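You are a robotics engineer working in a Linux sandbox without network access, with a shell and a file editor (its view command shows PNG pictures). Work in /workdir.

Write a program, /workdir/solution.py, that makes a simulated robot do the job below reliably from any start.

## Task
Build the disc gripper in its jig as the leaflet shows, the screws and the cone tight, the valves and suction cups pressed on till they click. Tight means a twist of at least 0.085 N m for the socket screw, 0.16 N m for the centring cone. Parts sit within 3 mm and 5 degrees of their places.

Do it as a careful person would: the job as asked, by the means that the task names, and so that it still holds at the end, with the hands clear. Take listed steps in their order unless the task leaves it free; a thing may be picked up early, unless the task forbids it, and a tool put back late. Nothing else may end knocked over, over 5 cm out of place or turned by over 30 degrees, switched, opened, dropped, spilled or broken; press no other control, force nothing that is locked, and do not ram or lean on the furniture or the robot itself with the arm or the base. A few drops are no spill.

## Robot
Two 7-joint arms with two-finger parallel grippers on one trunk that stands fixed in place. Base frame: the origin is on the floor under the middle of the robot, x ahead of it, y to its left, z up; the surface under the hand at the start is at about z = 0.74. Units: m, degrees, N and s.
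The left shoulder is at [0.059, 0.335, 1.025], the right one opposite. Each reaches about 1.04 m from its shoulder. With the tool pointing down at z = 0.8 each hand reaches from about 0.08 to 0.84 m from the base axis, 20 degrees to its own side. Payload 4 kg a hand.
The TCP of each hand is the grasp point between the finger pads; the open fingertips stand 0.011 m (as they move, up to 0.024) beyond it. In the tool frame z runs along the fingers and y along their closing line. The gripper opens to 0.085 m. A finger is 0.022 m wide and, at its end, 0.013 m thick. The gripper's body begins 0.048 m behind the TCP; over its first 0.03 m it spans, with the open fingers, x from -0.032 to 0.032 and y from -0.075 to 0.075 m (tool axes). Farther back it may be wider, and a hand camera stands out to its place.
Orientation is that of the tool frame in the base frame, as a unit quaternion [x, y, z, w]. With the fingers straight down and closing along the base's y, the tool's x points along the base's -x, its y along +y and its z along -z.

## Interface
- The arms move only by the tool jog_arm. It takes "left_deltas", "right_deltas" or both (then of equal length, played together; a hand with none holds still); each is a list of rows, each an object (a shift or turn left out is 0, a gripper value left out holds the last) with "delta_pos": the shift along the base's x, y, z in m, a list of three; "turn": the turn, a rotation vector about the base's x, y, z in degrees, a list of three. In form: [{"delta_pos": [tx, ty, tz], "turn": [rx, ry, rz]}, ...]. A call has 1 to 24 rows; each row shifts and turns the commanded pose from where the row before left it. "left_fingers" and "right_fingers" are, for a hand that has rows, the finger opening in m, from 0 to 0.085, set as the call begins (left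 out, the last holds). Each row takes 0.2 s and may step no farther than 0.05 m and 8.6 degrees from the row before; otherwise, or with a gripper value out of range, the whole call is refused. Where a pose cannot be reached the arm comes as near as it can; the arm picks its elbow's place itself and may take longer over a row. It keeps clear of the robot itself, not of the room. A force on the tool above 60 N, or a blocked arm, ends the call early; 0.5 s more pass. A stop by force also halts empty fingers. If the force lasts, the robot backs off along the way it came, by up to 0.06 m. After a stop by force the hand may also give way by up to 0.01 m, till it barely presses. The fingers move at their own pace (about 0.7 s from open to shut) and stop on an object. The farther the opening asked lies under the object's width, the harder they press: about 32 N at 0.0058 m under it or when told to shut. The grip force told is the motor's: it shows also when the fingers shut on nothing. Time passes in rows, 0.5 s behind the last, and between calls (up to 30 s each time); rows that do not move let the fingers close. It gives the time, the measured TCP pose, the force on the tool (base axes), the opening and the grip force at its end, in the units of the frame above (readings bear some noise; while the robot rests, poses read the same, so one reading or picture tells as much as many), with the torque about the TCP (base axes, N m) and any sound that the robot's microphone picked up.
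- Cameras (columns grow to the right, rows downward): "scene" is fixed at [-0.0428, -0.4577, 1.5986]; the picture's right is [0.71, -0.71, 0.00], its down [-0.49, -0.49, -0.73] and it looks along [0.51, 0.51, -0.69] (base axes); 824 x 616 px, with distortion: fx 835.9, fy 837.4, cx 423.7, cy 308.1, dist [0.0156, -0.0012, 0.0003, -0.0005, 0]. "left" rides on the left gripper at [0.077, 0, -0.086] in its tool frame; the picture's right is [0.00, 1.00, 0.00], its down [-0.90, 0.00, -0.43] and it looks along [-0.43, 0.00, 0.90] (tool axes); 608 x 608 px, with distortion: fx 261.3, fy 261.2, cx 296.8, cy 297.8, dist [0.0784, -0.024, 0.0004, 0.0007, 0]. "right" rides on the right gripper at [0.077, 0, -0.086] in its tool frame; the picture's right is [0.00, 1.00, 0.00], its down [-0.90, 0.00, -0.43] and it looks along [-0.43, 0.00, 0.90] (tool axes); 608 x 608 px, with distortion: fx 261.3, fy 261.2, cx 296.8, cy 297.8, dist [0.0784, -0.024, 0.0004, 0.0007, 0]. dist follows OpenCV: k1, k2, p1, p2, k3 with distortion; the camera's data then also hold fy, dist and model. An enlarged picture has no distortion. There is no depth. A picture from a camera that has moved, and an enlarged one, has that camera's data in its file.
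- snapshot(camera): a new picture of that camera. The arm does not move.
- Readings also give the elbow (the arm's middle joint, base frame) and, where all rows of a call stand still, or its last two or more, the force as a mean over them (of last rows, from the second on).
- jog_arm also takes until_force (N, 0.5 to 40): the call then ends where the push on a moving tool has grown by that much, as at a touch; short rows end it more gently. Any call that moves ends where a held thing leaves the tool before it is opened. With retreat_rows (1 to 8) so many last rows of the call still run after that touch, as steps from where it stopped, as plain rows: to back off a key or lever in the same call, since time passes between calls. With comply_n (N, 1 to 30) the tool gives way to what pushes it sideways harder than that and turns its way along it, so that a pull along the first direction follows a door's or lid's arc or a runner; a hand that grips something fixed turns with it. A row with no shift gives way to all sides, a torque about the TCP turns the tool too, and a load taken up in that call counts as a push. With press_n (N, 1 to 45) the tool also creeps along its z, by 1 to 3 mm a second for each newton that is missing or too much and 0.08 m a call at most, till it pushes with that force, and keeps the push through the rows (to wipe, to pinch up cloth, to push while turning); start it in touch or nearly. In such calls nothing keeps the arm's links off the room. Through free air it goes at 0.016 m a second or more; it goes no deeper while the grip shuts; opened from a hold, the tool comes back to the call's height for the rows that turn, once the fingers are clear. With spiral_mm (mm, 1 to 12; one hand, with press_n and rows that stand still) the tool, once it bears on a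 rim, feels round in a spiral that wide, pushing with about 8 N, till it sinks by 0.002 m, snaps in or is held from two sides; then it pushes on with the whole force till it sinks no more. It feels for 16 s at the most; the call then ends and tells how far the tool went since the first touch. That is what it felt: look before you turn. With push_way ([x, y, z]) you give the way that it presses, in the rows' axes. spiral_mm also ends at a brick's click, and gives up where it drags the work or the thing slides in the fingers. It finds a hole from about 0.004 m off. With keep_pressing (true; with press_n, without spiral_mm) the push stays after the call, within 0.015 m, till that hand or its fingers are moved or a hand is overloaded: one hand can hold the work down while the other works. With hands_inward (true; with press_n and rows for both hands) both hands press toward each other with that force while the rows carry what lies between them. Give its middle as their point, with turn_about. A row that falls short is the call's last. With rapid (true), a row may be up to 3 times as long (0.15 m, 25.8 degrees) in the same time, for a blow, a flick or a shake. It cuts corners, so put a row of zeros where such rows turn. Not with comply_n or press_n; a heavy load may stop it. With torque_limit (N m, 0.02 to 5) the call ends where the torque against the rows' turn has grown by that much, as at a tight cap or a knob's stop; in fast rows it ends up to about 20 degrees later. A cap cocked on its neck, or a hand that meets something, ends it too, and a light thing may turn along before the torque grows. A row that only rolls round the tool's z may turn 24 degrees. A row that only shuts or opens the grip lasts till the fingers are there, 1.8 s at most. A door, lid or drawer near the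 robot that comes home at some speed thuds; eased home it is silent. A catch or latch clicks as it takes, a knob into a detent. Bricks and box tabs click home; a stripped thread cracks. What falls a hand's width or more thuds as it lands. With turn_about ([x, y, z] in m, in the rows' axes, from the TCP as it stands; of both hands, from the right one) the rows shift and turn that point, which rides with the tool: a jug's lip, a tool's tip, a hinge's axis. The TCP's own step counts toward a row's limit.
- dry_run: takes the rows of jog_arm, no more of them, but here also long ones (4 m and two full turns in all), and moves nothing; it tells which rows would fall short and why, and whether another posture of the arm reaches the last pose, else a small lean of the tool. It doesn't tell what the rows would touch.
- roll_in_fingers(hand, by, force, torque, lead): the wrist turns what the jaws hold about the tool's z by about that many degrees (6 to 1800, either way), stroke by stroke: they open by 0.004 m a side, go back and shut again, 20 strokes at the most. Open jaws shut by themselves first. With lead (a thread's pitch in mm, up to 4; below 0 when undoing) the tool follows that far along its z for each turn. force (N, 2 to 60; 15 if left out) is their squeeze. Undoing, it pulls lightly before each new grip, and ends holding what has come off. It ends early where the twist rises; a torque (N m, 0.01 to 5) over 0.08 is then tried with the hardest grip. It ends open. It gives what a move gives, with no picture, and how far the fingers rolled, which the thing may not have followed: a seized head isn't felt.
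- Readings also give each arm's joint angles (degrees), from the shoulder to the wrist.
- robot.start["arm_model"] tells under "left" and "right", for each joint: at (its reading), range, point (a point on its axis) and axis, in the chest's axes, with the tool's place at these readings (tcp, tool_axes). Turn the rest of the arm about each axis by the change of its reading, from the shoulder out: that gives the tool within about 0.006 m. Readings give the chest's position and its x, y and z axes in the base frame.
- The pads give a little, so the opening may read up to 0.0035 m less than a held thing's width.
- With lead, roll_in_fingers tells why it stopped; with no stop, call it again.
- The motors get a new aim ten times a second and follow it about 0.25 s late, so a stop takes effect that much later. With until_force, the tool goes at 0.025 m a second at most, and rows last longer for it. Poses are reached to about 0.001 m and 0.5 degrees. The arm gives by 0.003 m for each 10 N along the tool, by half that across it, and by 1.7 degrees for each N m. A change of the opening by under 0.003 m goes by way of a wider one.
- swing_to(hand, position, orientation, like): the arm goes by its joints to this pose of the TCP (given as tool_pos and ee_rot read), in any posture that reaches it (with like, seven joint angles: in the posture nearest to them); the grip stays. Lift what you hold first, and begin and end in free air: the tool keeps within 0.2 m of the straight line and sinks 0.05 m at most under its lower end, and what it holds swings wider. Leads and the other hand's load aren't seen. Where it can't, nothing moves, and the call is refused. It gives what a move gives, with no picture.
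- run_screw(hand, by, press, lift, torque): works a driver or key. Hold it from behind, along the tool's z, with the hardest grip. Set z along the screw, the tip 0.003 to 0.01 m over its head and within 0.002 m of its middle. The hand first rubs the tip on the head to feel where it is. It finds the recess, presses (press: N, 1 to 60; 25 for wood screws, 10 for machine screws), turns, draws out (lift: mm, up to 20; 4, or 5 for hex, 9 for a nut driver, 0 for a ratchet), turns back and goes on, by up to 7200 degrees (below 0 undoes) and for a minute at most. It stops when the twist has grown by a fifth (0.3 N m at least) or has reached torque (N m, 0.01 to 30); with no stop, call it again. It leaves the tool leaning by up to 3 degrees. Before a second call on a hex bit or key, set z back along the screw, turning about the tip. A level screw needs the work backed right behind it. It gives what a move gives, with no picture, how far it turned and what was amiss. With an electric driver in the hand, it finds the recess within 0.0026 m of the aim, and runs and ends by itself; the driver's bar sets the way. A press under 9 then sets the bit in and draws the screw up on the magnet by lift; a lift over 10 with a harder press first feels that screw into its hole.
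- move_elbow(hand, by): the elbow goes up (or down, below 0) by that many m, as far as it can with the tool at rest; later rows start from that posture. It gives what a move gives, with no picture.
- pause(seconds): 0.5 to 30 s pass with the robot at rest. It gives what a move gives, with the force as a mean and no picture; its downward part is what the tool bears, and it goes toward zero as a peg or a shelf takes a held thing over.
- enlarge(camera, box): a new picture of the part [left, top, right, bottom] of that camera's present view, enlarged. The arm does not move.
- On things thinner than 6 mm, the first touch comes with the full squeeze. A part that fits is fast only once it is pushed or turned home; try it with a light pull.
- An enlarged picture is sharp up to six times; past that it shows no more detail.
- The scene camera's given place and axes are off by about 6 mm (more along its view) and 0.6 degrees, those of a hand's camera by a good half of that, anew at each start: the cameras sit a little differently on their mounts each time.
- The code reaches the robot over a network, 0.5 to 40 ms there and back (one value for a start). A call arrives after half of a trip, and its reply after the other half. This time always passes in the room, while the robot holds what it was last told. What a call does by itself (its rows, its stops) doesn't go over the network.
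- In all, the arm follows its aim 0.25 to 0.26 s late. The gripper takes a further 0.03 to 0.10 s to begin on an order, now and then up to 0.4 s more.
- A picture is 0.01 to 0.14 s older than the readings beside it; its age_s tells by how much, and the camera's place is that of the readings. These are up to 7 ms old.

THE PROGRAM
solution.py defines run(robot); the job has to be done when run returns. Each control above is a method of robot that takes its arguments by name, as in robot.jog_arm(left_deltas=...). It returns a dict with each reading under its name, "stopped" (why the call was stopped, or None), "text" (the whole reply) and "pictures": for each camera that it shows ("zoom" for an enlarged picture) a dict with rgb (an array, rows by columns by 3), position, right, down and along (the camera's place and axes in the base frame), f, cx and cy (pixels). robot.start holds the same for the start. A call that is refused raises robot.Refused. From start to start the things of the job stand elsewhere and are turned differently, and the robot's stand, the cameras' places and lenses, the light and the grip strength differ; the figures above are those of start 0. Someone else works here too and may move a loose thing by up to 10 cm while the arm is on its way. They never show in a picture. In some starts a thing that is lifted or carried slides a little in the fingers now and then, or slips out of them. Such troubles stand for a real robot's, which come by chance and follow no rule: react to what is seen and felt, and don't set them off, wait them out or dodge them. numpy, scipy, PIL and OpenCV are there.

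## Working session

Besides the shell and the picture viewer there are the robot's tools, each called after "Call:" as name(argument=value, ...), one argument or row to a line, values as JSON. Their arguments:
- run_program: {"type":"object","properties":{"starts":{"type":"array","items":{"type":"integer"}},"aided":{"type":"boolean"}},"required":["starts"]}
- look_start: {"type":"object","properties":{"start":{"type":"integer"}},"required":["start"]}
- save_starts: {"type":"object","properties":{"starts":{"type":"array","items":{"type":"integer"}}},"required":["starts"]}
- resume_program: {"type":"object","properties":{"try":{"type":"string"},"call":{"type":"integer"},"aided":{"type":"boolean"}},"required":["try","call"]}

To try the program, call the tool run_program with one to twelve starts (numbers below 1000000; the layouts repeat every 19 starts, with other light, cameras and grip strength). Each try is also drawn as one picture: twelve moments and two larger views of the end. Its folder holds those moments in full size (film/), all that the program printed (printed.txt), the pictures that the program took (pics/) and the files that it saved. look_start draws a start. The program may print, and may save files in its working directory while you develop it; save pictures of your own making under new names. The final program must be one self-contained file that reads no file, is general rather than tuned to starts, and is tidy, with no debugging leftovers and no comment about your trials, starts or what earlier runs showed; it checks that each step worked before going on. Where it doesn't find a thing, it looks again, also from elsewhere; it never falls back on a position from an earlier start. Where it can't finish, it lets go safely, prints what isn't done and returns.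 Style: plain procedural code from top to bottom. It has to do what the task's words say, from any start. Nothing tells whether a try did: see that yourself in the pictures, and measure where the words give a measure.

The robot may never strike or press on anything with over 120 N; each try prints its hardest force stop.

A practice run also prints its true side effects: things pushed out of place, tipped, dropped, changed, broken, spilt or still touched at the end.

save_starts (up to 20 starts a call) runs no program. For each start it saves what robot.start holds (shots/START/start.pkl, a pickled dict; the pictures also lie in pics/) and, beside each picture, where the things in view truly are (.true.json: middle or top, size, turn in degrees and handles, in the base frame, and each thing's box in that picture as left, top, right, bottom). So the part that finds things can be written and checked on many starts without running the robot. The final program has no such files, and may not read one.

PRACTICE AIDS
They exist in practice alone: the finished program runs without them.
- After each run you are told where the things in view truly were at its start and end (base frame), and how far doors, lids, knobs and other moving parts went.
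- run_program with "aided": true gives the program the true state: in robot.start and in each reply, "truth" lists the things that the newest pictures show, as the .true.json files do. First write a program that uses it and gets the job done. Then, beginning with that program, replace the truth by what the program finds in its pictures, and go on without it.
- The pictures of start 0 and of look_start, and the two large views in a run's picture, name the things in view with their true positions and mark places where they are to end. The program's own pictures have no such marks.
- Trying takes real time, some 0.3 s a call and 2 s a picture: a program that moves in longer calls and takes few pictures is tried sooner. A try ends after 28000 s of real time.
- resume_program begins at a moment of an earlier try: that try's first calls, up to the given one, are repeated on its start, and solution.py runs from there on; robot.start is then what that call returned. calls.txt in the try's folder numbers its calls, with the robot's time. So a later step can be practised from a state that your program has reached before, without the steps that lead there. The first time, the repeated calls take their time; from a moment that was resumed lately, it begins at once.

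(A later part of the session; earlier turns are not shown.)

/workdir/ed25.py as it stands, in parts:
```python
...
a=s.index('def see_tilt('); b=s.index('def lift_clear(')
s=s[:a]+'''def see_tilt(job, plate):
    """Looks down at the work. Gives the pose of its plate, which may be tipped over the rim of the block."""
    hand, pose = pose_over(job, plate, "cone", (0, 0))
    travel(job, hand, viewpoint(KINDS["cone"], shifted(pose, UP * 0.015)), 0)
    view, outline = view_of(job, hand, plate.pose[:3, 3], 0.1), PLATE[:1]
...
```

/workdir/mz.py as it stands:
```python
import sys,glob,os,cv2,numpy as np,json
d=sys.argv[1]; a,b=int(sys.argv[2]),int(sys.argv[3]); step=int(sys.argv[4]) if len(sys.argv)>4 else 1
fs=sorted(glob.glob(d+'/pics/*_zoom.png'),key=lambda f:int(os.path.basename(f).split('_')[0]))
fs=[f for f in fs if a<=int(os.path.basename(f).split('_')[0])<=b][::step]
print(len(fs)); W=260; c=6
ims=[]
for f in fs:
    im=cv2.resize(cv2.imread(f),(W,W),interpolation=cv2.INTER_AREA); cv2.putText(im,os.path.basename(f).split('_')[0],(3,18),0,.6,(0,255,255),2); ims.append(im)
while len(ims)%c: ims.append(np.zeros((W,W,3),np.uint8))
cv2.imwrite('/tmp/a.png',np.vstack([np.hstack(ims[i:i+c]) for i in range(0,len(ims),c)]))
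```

View /tmp/a.png

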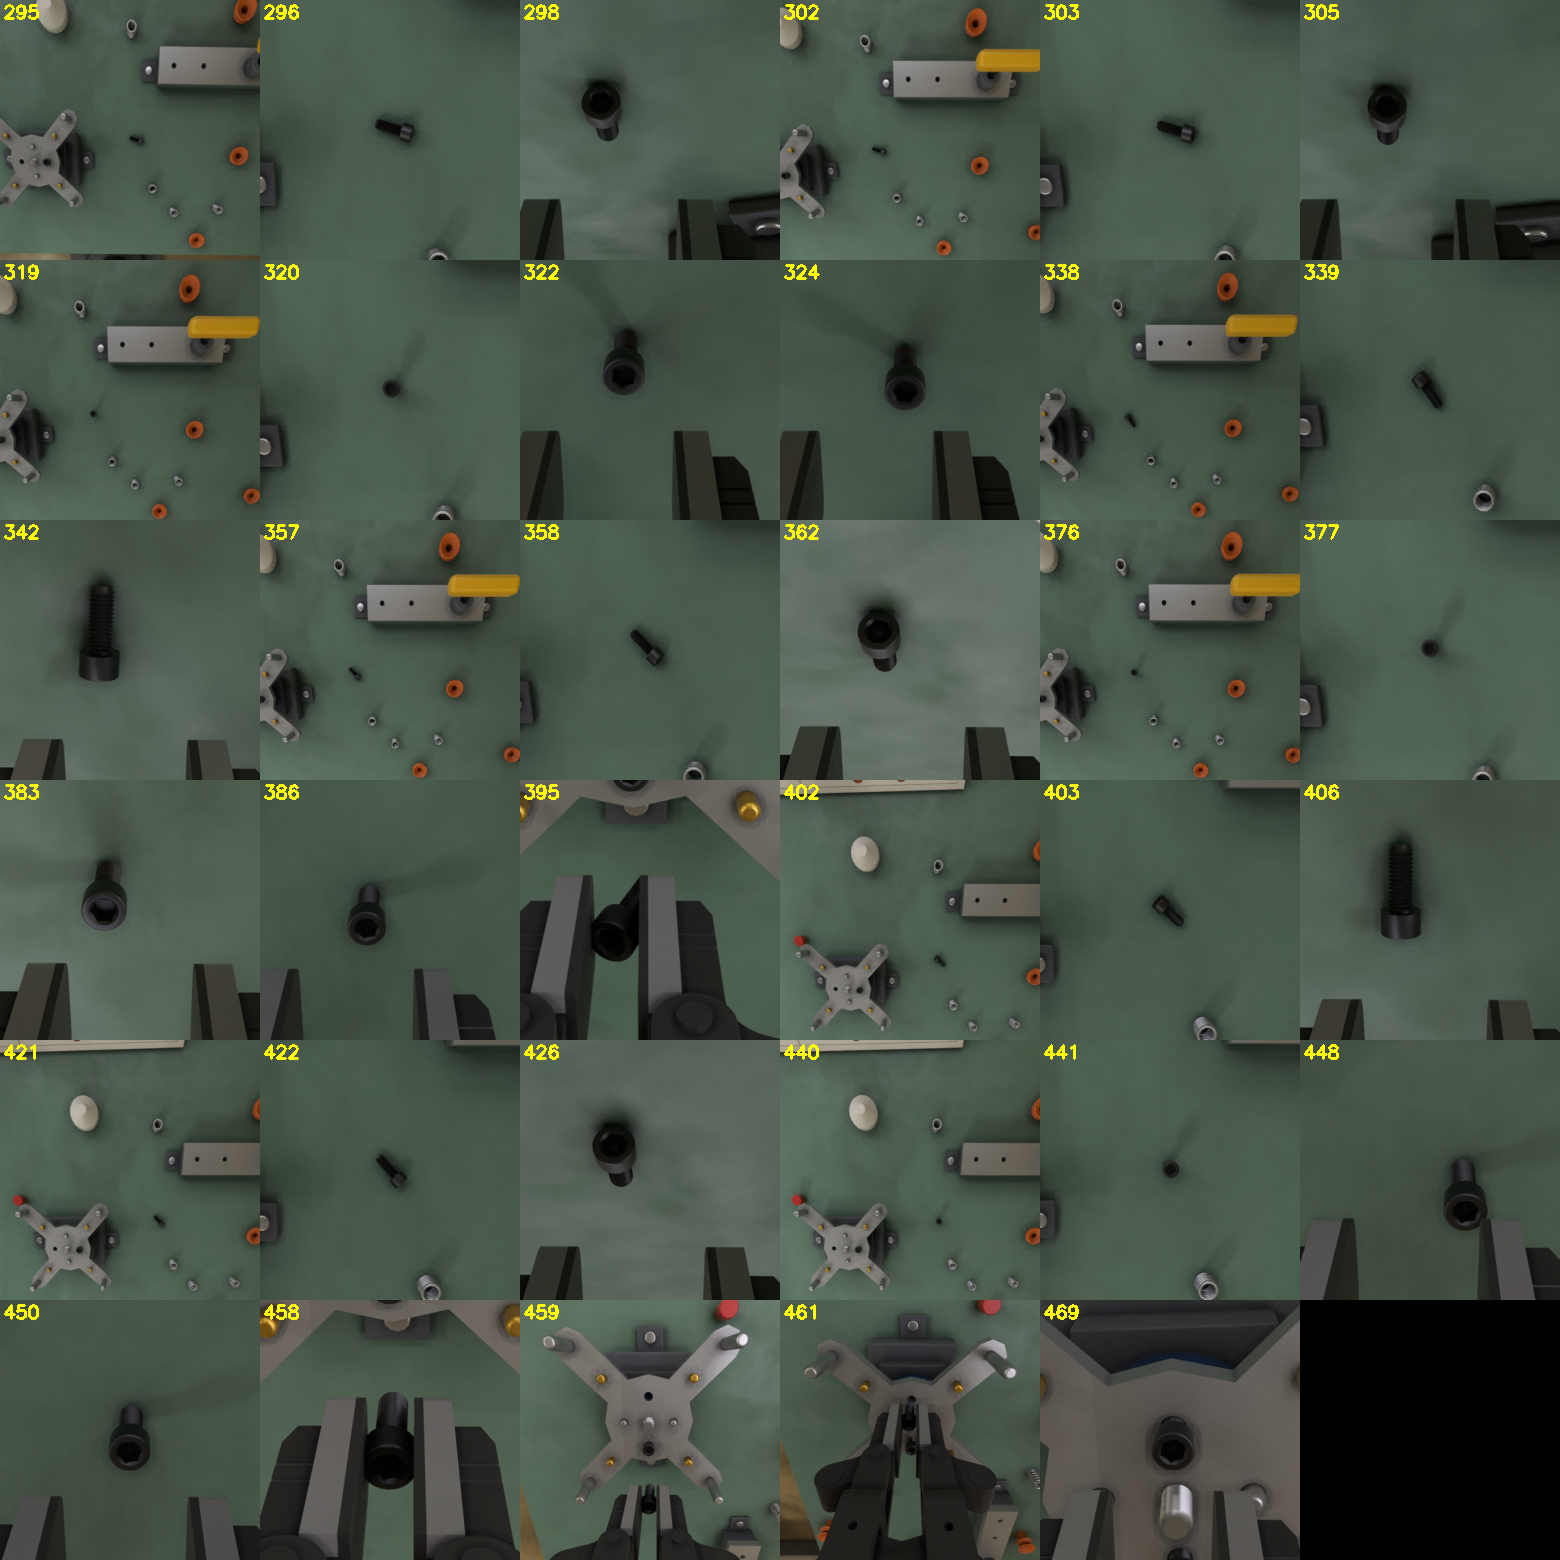

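```bash
cd /workdir && python3 mz.py runs/046_start137 470 545; cp /tmp/a.png /tmp/b.png;  python3 mz.py runs/046_start137 76 280; sed -n 1,250p p_scan.py
```

```text
31
21


# ---------------------------------------------------------------- seeing a thing from close by

@dataclass(eq=False)
class Thing:
    """A part or fixture that has been found.

    level: the height of what it lies on. doubtful: it needs a closer look before a hand takes it.
    turns: how far it has been screwed in.
    """
    kind: SimpleNamespace
    pose: np.ndarray
    level: float = TABLE
    mounted: bool = False
    racked: bool = False
    doubtful: bool = False
    turns: float = 0


def named(job, name):
    return [thing for thing in job.things if thing.kind.name == name]


def missing(job):
    return [name for name, kind in KINDS.items() if len(named(job, name)) < kind.count]


def is_loose(thing):
    return not (thing.mounted or thing.racked)


def is_standing(thing):
    return lean_of(thing.pose) < 2


def middle_of(thing):
    return transform(thing.pose, [0, 0, thing.kind.height - min(thing.kind.height / 2, 0.015)])


def neighbours(job, thing, gap):
    """The loose things within the gap of this one, nearest first."""
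    def distance(other):
        return np.linalg.norm((middle_of(other) - middle_of(thing))[:2]) - other.kind.radius - thing.kind.radius

    return sorted((other for other in job.things if other is not thing and is_loose(other) and distance(other) < gap),
                  key=distance)


def resting(kind, place, turn):
    """The pose in which a thing that is turned like this lies over the place and touches its level."""
    middle = turn @ [0, 0, kind.height - min(kind.height / 2, 0.015)]
    return pose_of(place - np.r_[middle[:2], (kind.points @ turn[2]).min()], turn)


def shapes_round(job, thing):
    """What may hide parts of the thing: the fingers and its neighbours."""
    for hand in job.hands:
        if hand.part:
            hand.part.pose = hand.pose @ hand.grip
    near = [(other.kind.drawing, other.pose) for other in job.things if other is not thing
            and np.linalg.norm(other.pose[:2, 3] - thing.pose[:2, 3]) < thing.kind.radius + other.kind.radius + 0.09]
    return near + [(hand_shapes(hand.opening), hand.pose) for hand in job.hands
                   if np.linalg.norm(hand.pose[:3, 3] - thing.pose[:3, 3]) < 0.22]


def shows_coils(view, pose):
    """Whether light and dark stripes follow each other up a spring's near side, as they do not on a bare post."""
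    eye = transform(inverse(pose), view["pose"][:3, 3])
    lines = spokes(6.6, np.degrees(np.arctan2(eye[1], eye[0])) - 40, 36)[:9]
    points = np.array([[(x, y, z) for z in np.arange(3, 17, 0.2)] for x, y in lines]) * MM
    light = log_brightness(view, transform(pose, points))
    return np.median(np.abs(ndimage.gaussian_filter1d(light, 1.5) - ndimage.gaussian_filter1d(light, 7))) > 0.035


def measure(job, hand, thing, strict=False):
    """Looks at a thing whose pose is nearly known and corrects its pose. Tells whether it was seen."""
    kind = thing.kind
    view = view_of(job, hand, middle_of(thing), np.hypot(kind.radius, min(kind.height, 0.05) / 3) + 0.009)
    others = shapes_round(job, thing)
    has_yaw = kind.repeat or abs(lean_of(thing.pose) - 90) < 60
    spread, fits = [0.002, 0.002, 0.002, 0.2, 0.2, 2 if has_yaw else 0.01], []
    for yaws, rises in ((range(-4, 5, 2), (-1.2, 1.2)), (range(-3, 4, 2), (0,))):
        guesses = [nudged(thing.pose, np.array([0, 0, rise * MM, 0, 0, yaw]))
                   for yaw in (yaws if has_yaw else [0]) for rise in rises]
        fits.append(refine(view, kind.drawing, search(view, kind.drawing, guesses, 0.006, others), spread, others))
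        if strict or fits[-1][1] > 0.75:
            break
    pose, share = max(fits, key=lambda fit: fit[1])
    if kind.radius < 0.015 or kind.name in ("key", "jig"):
        sight = middle_of(thing) - view["pose"][:3, 3]
        pose = shifted(pose, sight * (thing.pose[2, 3] - pose[2, 3]) / sight[2])
    seen = share >= kind.match * (1 if is_standing(thing) else 0.7) + 0.2 * strict
    if kind.name == "spring" and is_standing(thing) and pose[2, 3] > TABLE + 0.05:
        seen = seen and shows_coils(view, pose)
    if seen:
        thing.pose = pose
    return seen


def turns_at_rest(kind):
    """The ways in which a thing may be turned when it has fallen."""
    if kind.name == "key":
        return [rotation([0, 0, heading]) @ rotation([0, tilt, 0])
                for tilt in kind.rests[1:] + kind.slants for heading in range(0, 360, 6)]
    return [rotation([0, 0, heading]) @ rotation([0, tilt, 0]) @ rotation([0, 0, spin - heading * (tilt < 45)])
            for tilt in kind.rests + kind.slants
            for heading in range(0, 360, 360 if tilt % 180 == 0 else 45 if tilt < 45 else 15 if kind.repeat else 10)
            for spin in range(0, kind.repeat or 1, 90 if kind.name == "block" else 6)]


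def laid_on(view, kind, pixel, level, turn):
    """The pose of a thing that is turned like this, touches the level, and has its middle at the pixel."""
    height = middle_of(Thing(kind, resting(kind, UP * level, turn)))[2]
    return resting(kind, np.r_[ray_to_height(view, pixel, height)[:2], level], turn)


def settle(view, thing):
    """A thing that seems to lie nearly as it would on a flat floor is taken to lie just so."""
    miss = min((rest - lean_of(thing.pose) for rest in thing.kind.rests), key=abs)
    if abs(miss) < 8 and thing.kind.name != "plate":
        turn = rotation(unit(np.cross(UP, thing.pose[:3, 2])) * miss) @ thing.pose[:3, :3]
        thing.pose = laid_on(view, thing.kind, project(view, middle_of(thing)), thing.level, turn)


def evidence_for(job, view, thing):
    """How each pixel speaks for or against the thing's tinted portion, and its bare one, being there."""
    mat, tints = tints_of(view["rgb"], np.linalg.norm(middle_of(thing) - view["pose"][:3, 3]) / view["f"])
    tint = thing.kind.tint
    own = ndimage.binary_fill_holes(ndimage.binary_closing(tints[tint], np.ones((3, 3))))
    known, alike = np.zeros((2, *own.shape), bool)
    for drawing, pose in shapes_round(job, thing):
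        covered = ndimage.binary_dilation(silhouette(view, slices_of(drawing, 2), pose))
        known |= covered
        if tint in ("grey", "black") or any(drawing is kind.drawing for kind in KINDS.values() if kind.tint == tint):
            alike |= covered
    return (np.select([own & ~alike, mat & ~own], [1, -1], 0).astype(np.float32),
            np.select([mat | own, ~known], [-1, 1], 0).astype(np.float32))


def pin_contrast(view, pose):
    """How much lighter the places of the block's pins are than those of its holes."""
    spots = np.array([[(0, 19, 48), (0, -19, 48)], [(19, 0, 38), (-19, 0, 38)]]) * MM
    pins, holes = log_brightness(view, transform(pose, spots))
    return pins.mean() - holes.mean()


def spun_to_fit(view, pose, spread, others):
    """Finds how the block is turned about its axis, of which its outline tells little."""
    pose, _ = refine(view, BLOCK, search(view, BLOCK, [pose], 0.004, others), spread, others)
    spins = [pose @ upright([0, 0, 0], angle) for angle in range(0, 180, 6)]
    if lean_of(pose) < 120:
        spins = sorted(spins, key=lambda spin: -pin_contrast(view, spin))[:8]
    return search(view, BLOCK, spins, 0.003, others)


def fit_anyhow(job, view, thing, levels):
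    """Fits a thing that may lie in any way, on one of the levels, to the picture's colours and edges.

    Gives the thing as it seems to lie and the area (mm2) that speaks for it, which is 0 if the fit is poor.
    """
    kind, others = thing.kind, shapes_round(job, thing)
    per_mm, distance = min(1.0, 0.03 / kind.radius), np.linalg.norm(middle_of(thing) - view["pose"][:3, 3])
    small = shrunk(view, int(len(view["rgb"]) * per_mm * distance / view["f"] / MM))
    evidence, slices = evidence_for(job, small, thing), slices_of(kind.drawing, 1 / per_mm)
    span = int(min(0.012 + 0.7 * kind.radius, 0.033) / MM * per_mm)
    padded = [np.pad(layer, span) for layer in evidence]
    guesses, pixel, props = [], project(small, middle_of(thing)), cKDTree(obstacles(job, thing))

    def is_stable(pose):
        propped = props.query(transform(pose, kind.points))[0].min() < 0.01
        return kind.name != "key" or propped or min(abs(lean_of(pose) - rest) for rest in kind.rests) < 8

    for level, turn in product(levels, turns_at_rest(kind)):
        drawn = silhouette(small, slices, laid_on(small, kind, pixel, level, turn), kind.bare)
        votes = sum(cv2.matchTemplate(layer, np.float32(drawn == value), cv2.TM_CCORR)
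                    for value, layer in zip((1, 2) if kind.bare else (1,), padded))
        slide = np.array(np.unravel_index(votes.argmax(), votes.shape))[::-1] - span
        guesses.append((votes.max(), level, laid_on(small, kind, pixel + slide, level, turn)))
    fits = []
    spread = [0.003, 0.003, 0.12 * kind.radius, 4, 4, 5]
    for _, level, pose in sorted(guesses, key=lambda guess: (not is_stable(guess[2]), -guess[0]))[:16]:
        if kind.name == "block":
            pose = spun_to_fit(view, pose, spread, others)
        for picture in (small, small, view) if per_mm < 1 else (view,):
            pose, share = refine(picture, kind.drawing, pose, spread, others)
        drawn = silhouette(small, slices, pose, kind.bare)
        area = (evidence[0][drawn == 1].sum() + evidence[1][drawn == 2].sum()) / per_mm ** 2
        fringe = ndimage.binary_dilation(drawn, iterations=5) & ~ndimage.binary_dilation(drawn, iterations=2)
        good = (share > 0.7 * kind.match and area > 0.3 * np.count_nonzero(drawn) / per_mm ** 2
                and np.mean(evidence[0][fringe] > 0) < 0.4 and is_stable(pose)
                and (kind.name != "block" or lean_of(pose) > 20 or pin_contrast(view, pose) > 1))
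        fits.append((Thing(kind, pose, level), max(area, 0) * (0.4 + share) * good))
    found, area = max(fits, key=lambda fit: fit[1])
    settle(view, found)
    found.doubtful = kind.name == "screw" and abs(lean_of(found.pose) - 90) > 60
    return found, area


def size_in_view(kind):
    return max(kind.radius * 1.3, kind.height - 0.01) + 0.016


def look_over(job, hand, part):
    """Looks from close by how a part lies."""
    found, area = fit_anyhow(job, view_of(job, hand, middle_of(part), size_in_view(part.kind)), part, [part.level])
    if not area:
        raise lost(job, part, "is not where it was")
    part.pose, part.doubtful = found.pose, found.doubtful


def measure_grip(job, hand):
    """Looks at the part in the hand and corrects how it sits there. Tells whether it still sits well.

    The picture tells little of a small part's distance, so such a part is taken to have slid along its own axis;
    only a screw that seems but little off is taken to sit aside instead.
    """
    kind, before = hand.part.kind, hand.grip
    view = view_of(job, hand, transform(hand.pose @ hand.grip, [0, 0, kind.height / 2 - 0.002]),
                   np.hypot(kind.radius, kind.height / 3) + 0.01)
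    view["pose"] = hand.mount
    others = [(hand_shapes(hand.opening - MM), np.eye(4))]
    guesses = [hand.grip @ pose_of(-UP * slide * MM) for slide in range(-2, 18, 2)]
    grip = search(view, kind.drawing, guesses, 0.003, others, level=False)
    grip, share = refine_from_round(view, kind.drawing, grip, 0.0006,
                                    [0.002, 0.002, 0.002, 1, 2, 3 if kind.repeat else 0.01], others)
    if kind.radius < 0.015:
        middle, expected = (transform(pose, [0, 0, kind.height / 2]) for pose in (grip, before))
        sight, axis = middle - hand.mount[:3, 3], before[:3, 2]
        aside, slid = (shifted(grip, sight * ((expected - middle) @ normal) / (sight @ normal))
                       for normal in (axis, np.cross(axis, [0, 1, 0])))
        grip = aside if kind.name == "screw" and (before - slid)[:3, 3] @ axis < 0.004 else slid
    if share >= kind.match:
        hand.grip = grip
    return share >= kind.match and np.linalg.norm(grip[:3, 3] - before[:3, 3]) < 0.006


def see_handle(job, hand):
    """Finds how the key hangs in the fingers, from the outline of its yellow handle. Tells whether it was seen."""
    view = view_of(job, hand, transform(hand.pose, [0.002, 0, 0.005]), 0.052)
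    view["pose"] = hand.mount
    red, green, blue = np.moveaxis(cv2.GaussianBlur(view["rgb"].astype(np.float32), (0, 0), 1.5), -1, 0)
    ways, side = spokes(1.0, 0, 36).T, np.sign(hand.grip[0, 1])

    def grip_of(x, z, swivel):
        turn = rotation([0, swivel, 0]) @ np.array([[0, side, 0], [side, 0, 0], [0, 0, -1]])
        return pose_of([x * MM, 0, z * MM], turn) @ pose_of(-UP * KEY_LENGTH)

    def misfit(values, outline):
        drawn = project(view, transform(grip_of(*values), HANDLE["hull"] * MM))
```

View /tmp/b.png

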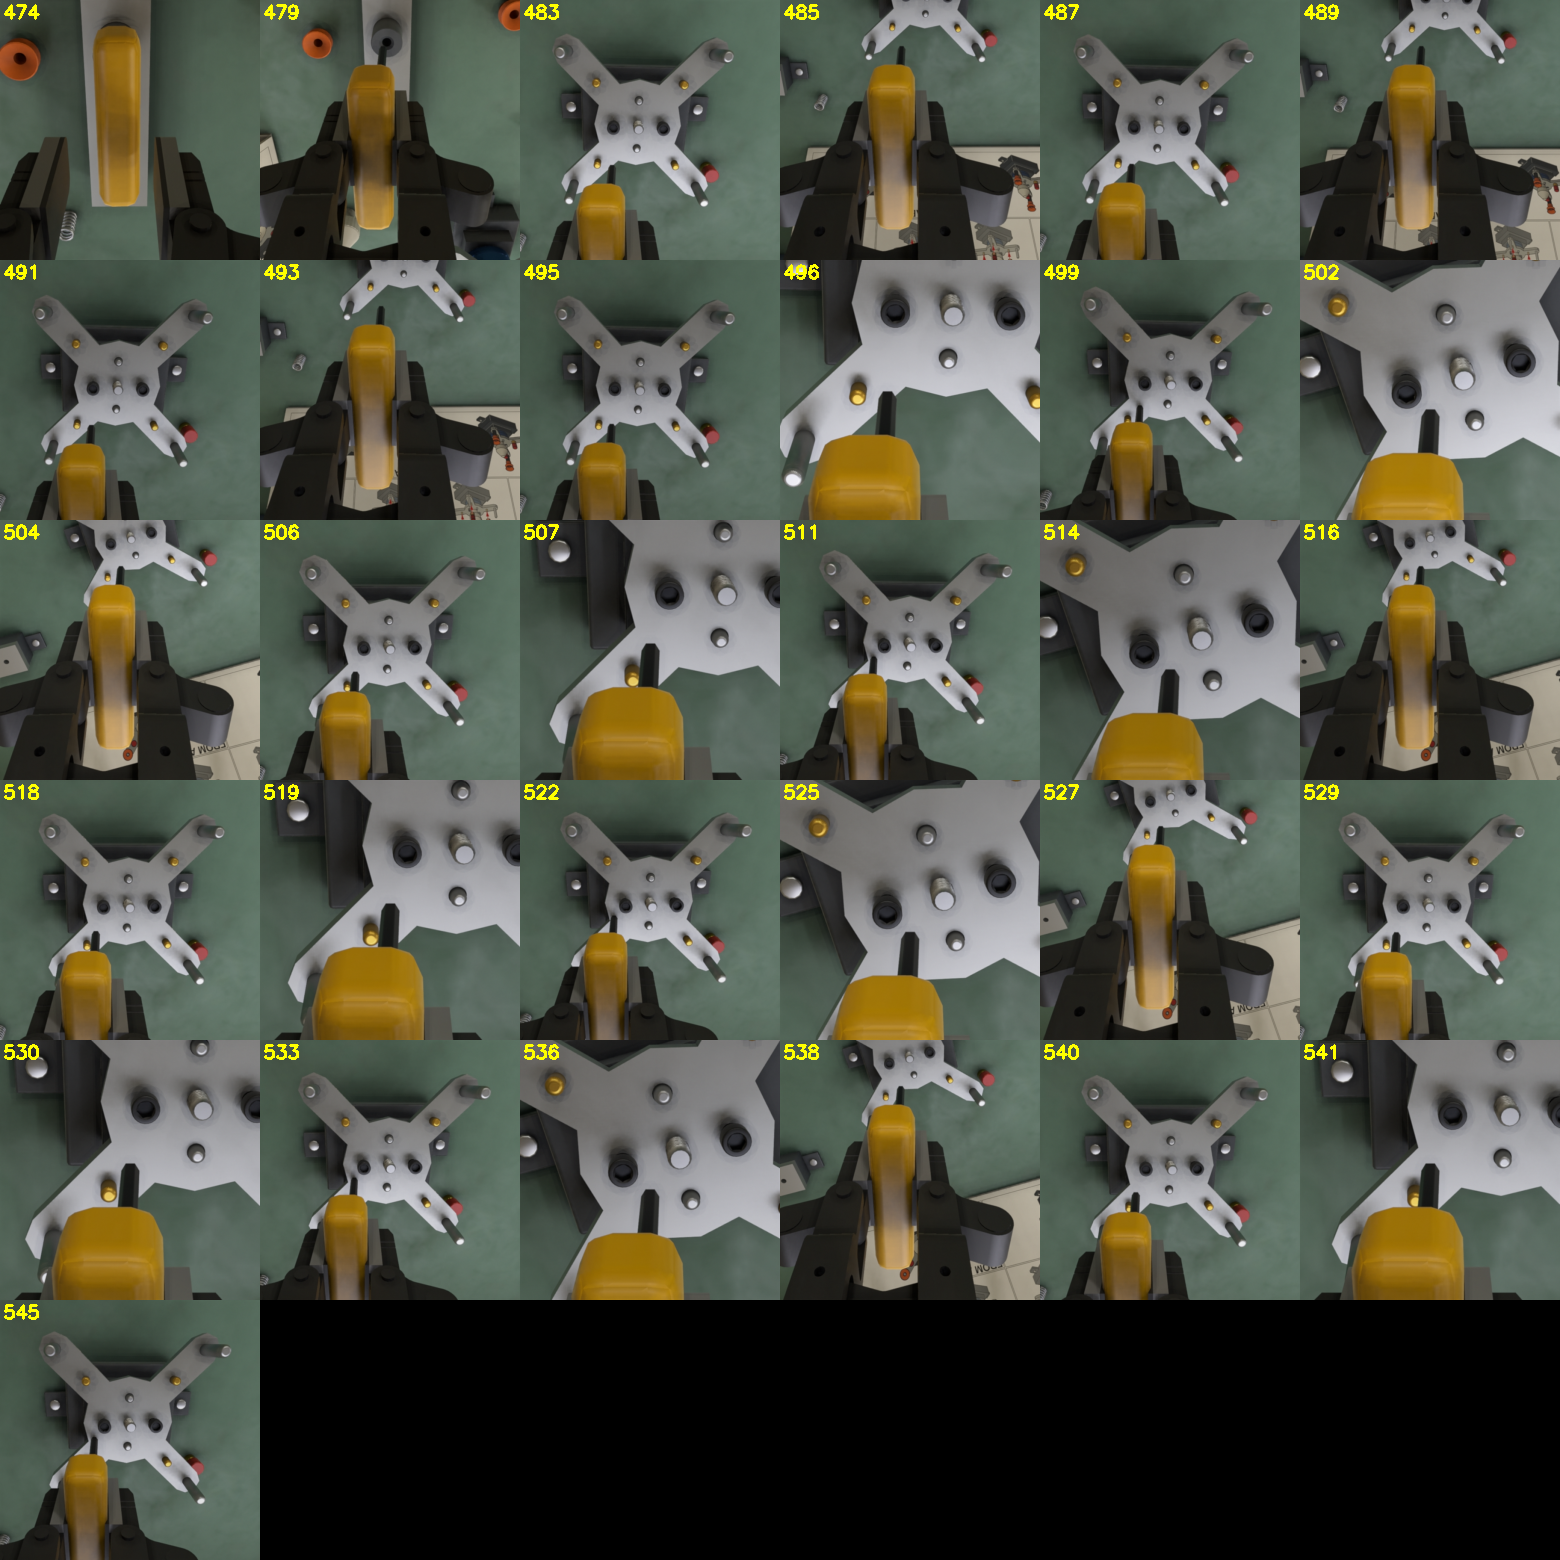

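View /tmp/a.png

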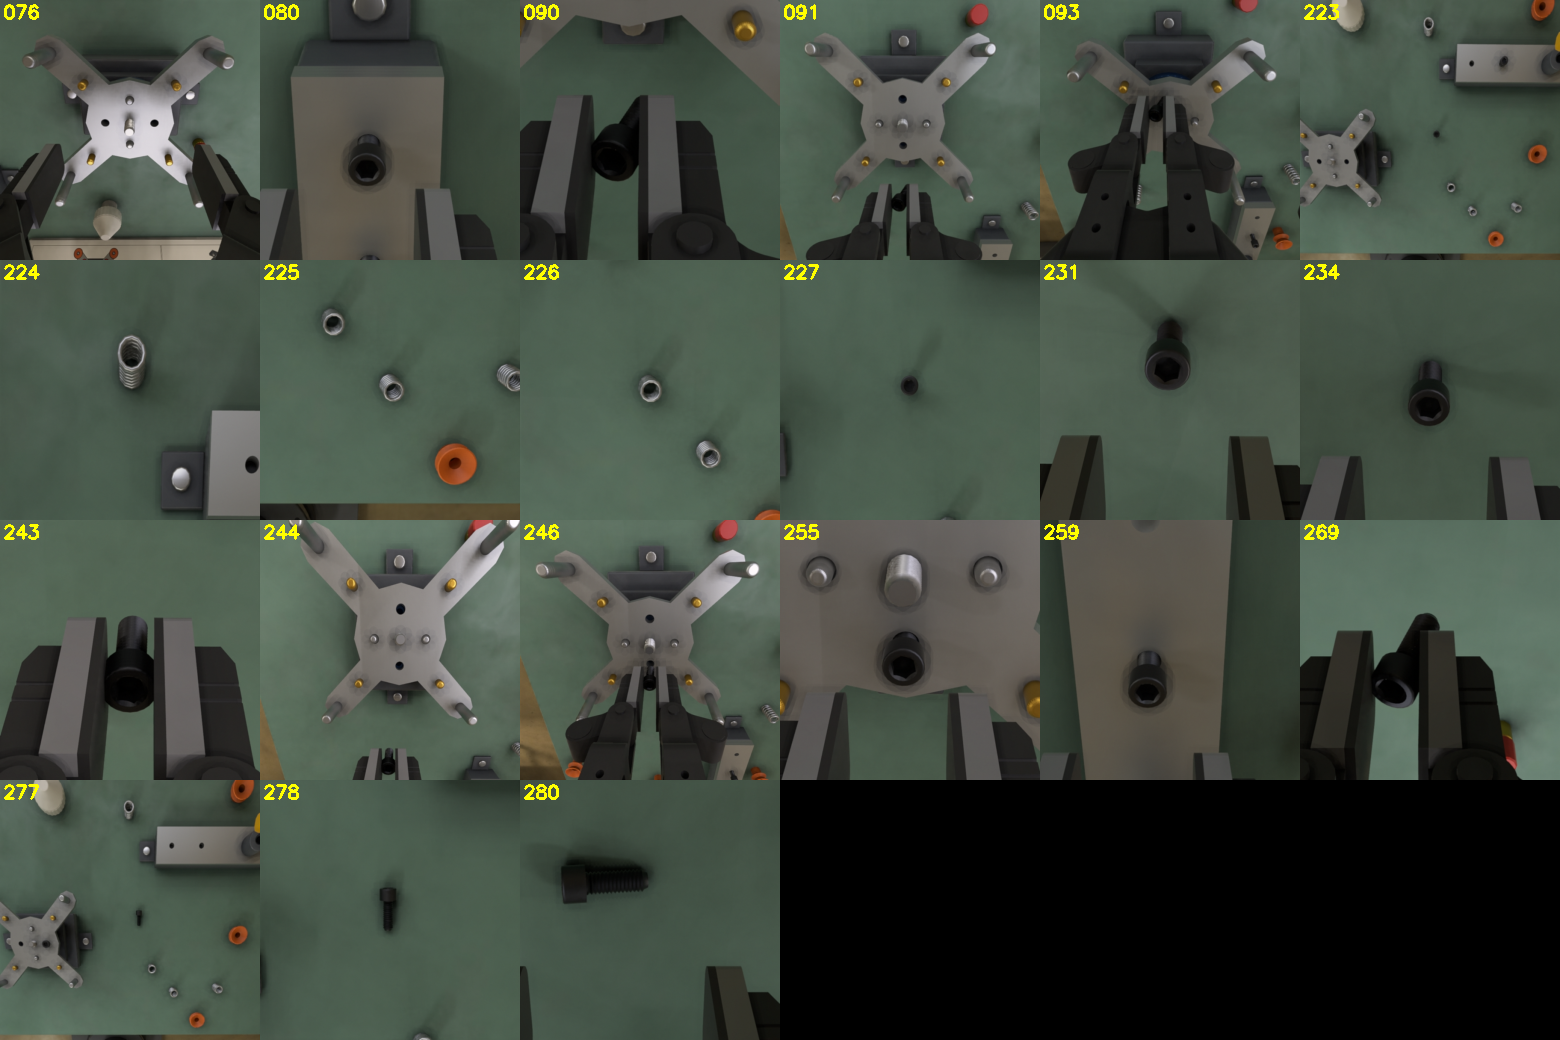

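```bash
cd /workdir && cat p_arm.py; sed -n 1,40p d_log.py
```

```text
# ---------------------------------------------------------------- moving the arms

TABLE = 0.74
DOWN = rotation([0, 180, 0])
CAMERA_MOUNT = pose_of([0.0766, 0, -0.0866], rotation([0, -25.5, 0]) @ rotation([0, 0, 90]))
LENS = np.array([[261.3, 0, 296.8], [0, 261.2, 297.8], [0, 0, 1]])
DISTORTION = np.array([0.0784, -0.024, 0.0004, 0.0007, 0])
WRIST_TO_TCP = 0.3095
UPPER_ARM, FOREARM = 0.421, 0.314
ARM_LENGTH = 0.724
HOVER = 0.045
LEANS = (0, 12, -12, 24, -24)
STEEP_LEANS = (0, 15, -15, 35, -35, 45, 55)
LEAST_ROOM = 0.0007
GIVE = 0.00055
KEY_LENGTH = 0.107
RECESS = 0.0043
LEAD = 0.001
SCREW_TORQUE = 0.16
CONE_TORQUE = 0.25


class Trouble(Exception):
    """A step did not go as planned, and may be tried again."""


class Refusal(Trouble):
    """The robot has refused a call, and nothing has moved."""


class GiveUp(Exception):
    """The job cannot be finished."""


def forget(job, part):
    """Strikes the part off the list of known things, so that it is looked for again."""
    job.things.remove(part)
    job.last_seen = middle_of(part)


def lost(job, part, what):
    """A place that has come to nothing twice is passed over in the search, till all others have been tried."""
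    forget(job, part)
    job.duds.append(job.last_seen)
    return Trouble(f"the {part.kind.name} {what}")


def tool_pose(position, yaw, lean=(0, 0, 0)):
    return pose_of(position, rotation(lean) @ rotation([0, 0, yaw]) @ DOWN)


def tool_lean(pose):
    return unit(np.cross(-UP, pose[:3, 2])) * (180 - lean_of(pose))


def wrist_of(pose):
    return pose[:3, 3] - WRIST_TO_TCP * pose[:3, 2]


def bearing(hand, position):
    return np.degrees(np.arctan2(position[1] - hand.shoulder[1], position[0] - hand.shoulder[0]))


def wrist_roll(hand, pose):
    """How far the tool is turned from the middle of the wrist's travel."""
    yaw = yaw_of(pose_of(turn=rotation(-tool_lean(pose)) @ pose[:3, :3]))
    return wrap(yaw - bearing(hand, wrist_of(pose)) - 160 * hand.sign)


def tool_yaw(hand, pose):
    """The tool's yaw, counted on through the wrist's travel."""
    return wrist_roll(hand, pose) + bearing(hand, wrist_of(pose)) + 160 * hand.sign


def stretch(hand, pose):
    return np.linalg.norm(wrist_of(pose) - hand.shoulder)


def wrist_bend(hand, pose):
    """The angle between forearm and fingers, with the elbow up."""
    length, line = stretch(hand, pose), unit(wrist_of(pose) - hand.shoulder)
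    along = (FOREARM ** 2 + length ** 2 - UPPER_ARM ** 2) / (2 * length * FOREARM)
    forearm = line * along - unit(UP - line[2] * line) * np.sqrt(1 - along ** 2)
    return np.degrees(np.arccos(forearm @ pose[:3, 2]))


def read_pose(reply, side):
    return pose_of(reply[side + "_tool_pos"], Rotation.from_quat(reply[side + "_ee_rot"]).as_matrix())


def new_hand(reply, side):
    """pose: where the hand is thought to be. readings: how many that rests on. missed: poses it fell short of."""
    sign = 1 if side == "left" else -1
    return SimpleNamespace(side=side, sign=sign, shoulder=np.array([0.06, 0.33 * sign, 1.025]), mount=CAMERA_MOUNT,
                           pose=read_pose(reply, side), readings=0, missed=[],
                           opening=reply[side + "_opening"], part=None, grip=None, width=0)


def blend_in(hand, reading):
    """Weighs a noisy reading against where the hand was sent."""
    change = difference(reading, hand.pose)
    far_off = np.linalg.norm(change[:3]) > 4.5 * MM or np.linalg.norm(change[3:]) > 1.5
    hand.readings = 1 if far_off else hand.readings + 1
    hand.pose = nudged(hand.pose, change / np.repeat([hand.readings, min(hand.readings, 2)], 3))


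def command(job, hand, control, moves=True, /, **arguments):
    """Runs one of the robot's controls and takes in the hand's readings."""
    try:
        reply = job.reply = getattr(job.robot, control)(**arguments)
    except job.robot.Refused as refusal:
        hand.pose, hand.readings = read_pose(job.reply, hand.side), 0
        raise Refusal(f"the robot refused a move: {refusal}")
    reading = read_pose(reply, hand.side)
    if "until_force" in arguments and "row's line" in reply["text"]:
        hand.pose, hand.readings = at_height(hand.pose, reading[2, 3]), 1
    elif reply["stopped"] or control != "jog_arm" or "press_n" in arguments or "out of reach" in reply["text"]:
        hand.pose, hand.readings = reading, 0
    elif moves and np.linalg.norm(reply[hand.side + "_force"]) < 3:
        blend_in(hand, reading)
    hand.opening = reply[hand.side + "_opening"]
    job.clicked |= "snap" in reply["text"]
    if hand.part and (hand.opening < hand.width - 0.005 or "left the tool" in reply["text"]):
        part, hand.part = hand.part, None
        part.pose = hand.pose @ hand.grip
        raise lost(job, part, "has slipped from the fingers")
    return reply


def poses_between(hand, start, end, shares):
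    yaws = tool_yaw(hand, start), tool_yaw(hand, end)
    if np.linalg.norm(difference(end, start)[3:]) < 20 and abs(wrist_roll(hand, start)) > 170:
        yaws = yaws[0], yaws[0] + wrap(yaws[1] - yaws[0])
    return [tool_pose((1 - s) * start[:3, 3] + s * end[:3, 3], (1 - s) * yaws[0] + s * yaws[1],
                      (1 - s) * tool_lean(start) + s * tool_lean(end)) for s in shares]


def rows_through(hand, corners, step):
    """Rows that lead through the poses, easing in and out of each leg, rounded as the robot rounds them."""
    poses = [hand.pose]
    for end in corners:
        sketch = poses_between(hand, poses[-1], end, np.linspace(0, 1, 5))
        legs = np.array([difference(b, a) for a, b in zip(sketch, sketch[1:])])
        size = 4 * max(np.linalg.norm(legs[:, :3], axis=1).max() / step, np.linalg.norm(legs[:, 3:], axis=1).max() / 8)
        count = int(np.ceil(size))
        paces = np.r_[0.5, np.ones(count - 1), 0.5] if count > 2 else np.ones(count)
        poses += poses_between(hand, poses[-1], end, np.cumsum(paces) / max(paces.sum(), 1))
    rows, reached = [], hand.pose
    for pose in poses[1:]:
        change = difference(pose, reached)
        rows.append(np.r_[change[:3].round(4), change[3:].round(1)])
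        reached = nudged(reached, rows[-1])
    return rows


def move(job, hand, *corners, step=0.035, fingers=None, rest=1, **options):
    """Moves through the poses in straight lines. Tells whether a touch that it felt for has stopped it."""
    changes = rows_through(hand, corners, step) + [np.zeros(6)] * rest
    if fingers is not None:
        options[hand.side + "_fingers"] = float(fingers)
    for first in range(0, len(changes), 24):
        batch = changes[first:first + 24]
        for change in batch:
            hand.pose = nudged(hand.pose, change)
        options[hand.side + "_deltas"] = [{"delta_pos": c[:3].tolist(), "turn": c[3:].tolist()} for c in batch]
        if command(job, hand, "jog_arm", np.any(batch), **options)["stopped"]:
            if not options.keys() & {"until_force", "press_n", "torque_limit"}:
                raise Trouble(f"the {hand.side} arm was stopped: {job.reply['stopped']}")
            return True
        if "out of reach" in job.reply["text"]:
            break
    return False


def set_fingers(job, hand, opening):
    move(job, hand, fingers=opening, rest=5)
    return hand.opening


# ---------------------------------------------------------------- looking with a hand's camera

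def enlarged(job, hand, box):
    """What a picture shows is measured from the hand's pose, so later readings may hardly change that pose."""
    hand.readings = max(hand.readings, 20)
    picture = job.robot.enlarge(camera=hand.side, box=[int(round(v)) for v in box])["pictures"]["zoom"]
    return {"rgb": np.asarray(picture["rgb"]), "f": picture["f"], "centre": np.array([picture["cx"], picture["cy"]]),
            "pose": hand.pose @ hand.mount}


def view_of(job, hand, point, radius):
    """An enlarged picture of what lies within the radius of the point."""
    local = transform(inverse(hand.pose @ hand.mount), point)
    pixel = cv2.projectPoints(local[None], np.zeros(3), np.zeros(3), LENS, DISTORTION)[0].ravel()
    half = np.clip(LENS[0, 0] * radius / local[2], 50, 300)
    u, v = np.clip(pixel, half, 608 - half)
    return enlarged(job, hand, (u - half, v - half, u + half, v + half))


def pad_edges(opening):
    """The sharp edges of both finger pads, in the tool frame (mm)."""
    ends = []
    for side in (-1, 1):
        face, joint, back = (side * (opening / 2 + depth) for depth in (0.08, 1.66, 6.72))
        ends += [((11, y, -12.7), (11, y, 18)) for y in (face, joint, back)]
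        ends += [((11, face, -13.7), (11, back, -13.7)), ((10, face, -13.7), (-10, face, -13.7)),
                 ((-11, face, -13.7), (-11, joint + side, -13.7)), ((-11, face, -12.7), (-11, face, 18)),
                 ((10, face + side / 2, 21.96), (10, back - side / 2, 21.96))]
    return [strokes(*ends)]


def calibrate(job, hand):
    """Finds how the camera really sits on the hand, from a picture of the hand's own pads."""
    set_fingers(job, hand, 0.03)
    view = view_of(job, hand, transform(hand.pose, [0, 0, 0.003]), 0.029)
    view["pose"] = CAMERA_MOUNT
    pads = pad_edges(30.26)
    depths = [pose_of(CAMERA_MOUNT[:3, 2] * depth * MM) for depth in range(-12, 13)]
    seen, share = refine(view, pads, search(view, pads, depths, 0.009, level=False), [0.003] * 3 + [0.5] * 3)
    if share > 0.8:
        hand.mount = pose_of(turn=rotation([0, -0.12, 0])) @ inverse(seen) @ CAMERA_MOUNT
    return share > 0.8


import pickle, time, traceback
np.set_printoptions(precision=2, suppress=True, linewidth=200)
LOG=[]; TR=open('trace.txt','w'); NC=[0]; LAST={}; FITS=[]
def note(*a): print(*a,file=TR,flush=True)
STATE=None
def keep(tag,view,**k):
    ok,j=cv2.imencode('.jpg',view['rgb'],[1,95])
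    LOG.append(dict(tag=tag,jpg=j,view={a:view[a] for a in('f','centre','pose')},**k)); return len(LOG)-1
def mm6(d): return np.round(np.array(d)*[1e3,1e3,1e3,1,1,1],1)
def wrapped(f):
    inner=globals()[f.__name__[1:]]; globals()[f.__name__[1:]]=lambda *a,**k:f(inner,*a,**k)
@wrapped
def _command(inner,job,hand,control,moves=True,/,**a):
    try: return inner(job,hand,control,moves,**a)
    finally:
        r=job.reply; h=hand.side; NC[0]+=1
        ex=[l for l in r['text'].split('\n') if not l.startswith(('left_','right_','chest','t:','left joints','right joints'))]
        ex=[l.replace('the force on the tool changed by as much as was asked; the commanded pose now lies on the row\'s line, as far along as the tool got','TOUCH') for l in ex]
        op={k:(round(v,4) if isinstance(v,float) else v) for k,v in a.items() if 'deltas' not in k and k not in('hand','push_way','press','lift','by','lead')}
        note(f"#{NC[0]} {r['t']} {h[0]} {control[:4]}",op or '',np.round((tip_of(hand) if hand.part and hand.part.kind.name=='key' else hand.pose[:3,3])*1000,1),f"y{tool_yaw(hand,hand.pose):.0f}",'e',np.round((np.array(r[h+'_tool_pos'])-hand.pose[:3,3])*1e3,1),'F',r[h+'_force'],'T',r[h+'_wrist_torque'],'J',np.round(r[h+'_joint angles']).astype(int).tolist(),'E',r[h+'_elbow'][2],'o',r[h+'_opening'],r[h+'_grasp_force'],ex or '')
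@wrapped
def _enlarged(inner,*a): NC[0]+=1; LAST['view']=inner(*a); LAST['first']=LAST.get('first') or LAST['view']; return LAST['view']
@wrapped
def _see_handle(inner,job,hand):
    r=inner(job,hand); note('  handle',keep('handle',LAST['view'],pose=hand.grip,kind='key'),hand.grip[:3,3]*1e3,'' if r else 'UNSEEN'); return r
@wrapped
def _refine(inner,view,drawing,pose,*a,**k):
    r=inner(view,drawing,pose,*a,**k); FITS.append(r); del FITS[:-20]; LAST.update(view=view,pose=r[0],share=r[1],others=a[1] if len(a)>1 else ()); return r
@wrapped
def _measure(inner,job,hand,thing,*a,**k):
    p=thing.pose; FITS.clear(); r=inner(job,hand,thing,*a,**k); n=thing.kind.name
    LAST['pose'],LAST['share']=max(FITS,key=lambda f:f[1])
    note('  measure',n,keep('m '+n,LAST['view'],pose=LAST['pose'],kind=n,guess=p,hand=hand.pose,opening=hand.opening,things=[(t.kind.name,t.pose) for t in job.things if t is not thing]),mm6(difference(LAST['pose'],p)),(thing.pose[:3,3]*1e3).round(1),round(LAST['share'],2),'' if r else 'UNSEEN'); return r
@wrapped
def _measure_grip(inner,job,hand,*a,**k):
    p=hand.grip; FITS.clear(); r=inner(job,hand,*a,**k); n=hand.part.kind.name
    LAST['pose'],LAST['share']=max(FITS,key=lambda f:f[1])
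    note('  grip',n,keep('g '+n,LAST['view'],pose=LAST['pose'],kind=n,guess=p,opening=hand.opening),mm6(difference(hand.grip,p)),(LAST['pose'][:3,3]*1e3).round(1),round(LAST['share'],2),'' if r else 'UNSEEN'); return r
```

```bash
cd /workdir && python3 - <<'E'
import cv2,numpy as np
ims=[cv2.imread(f'runs/046_start{s}/pics/{n}_zoom.png') for s in (137,138) for n in ('003','007')]
print([i.shape for i in ims])
cv2.imwrite('/tmp/a.png',np.vstack([np.hstack(ims[:2]),np.hstack(ims[2:])]))
E
cat runs/046_start137/pics/003_zoom.json; echo; cat runs/046_start137/pics/000_left.json
```

```text
[(608, 608, 3), (608, 608, 3), (608, 608, 3), (608, 608, 3)]
{"position": [0.3784, 0.4555, 1.0669], "right": [-0.9653, 0.2611, 0.0028], "down": [0.2368, 0.8709, 0.4306], "along": [0.1101, 0.4164, -0.9025], "f": 1200.6, "cx": 305.3, "cy": -15.1, "age_s": 0.042}
{"position": [0.3893, 0.2799, 1.1172], "right": [-0.0011, 1.0, -0.0016], "down": [0.9026, 0.0018, 0.4306], "along": [0.4306, -0.0009, -0.9026], "f": 261.3, "cx": 296.8, "cy": 297.8, "fy": 261.2, "dist": [0.0784, -0.024, 0.0004, 0.0007, 0], "model": "radial", "age_s": 0.037}
```

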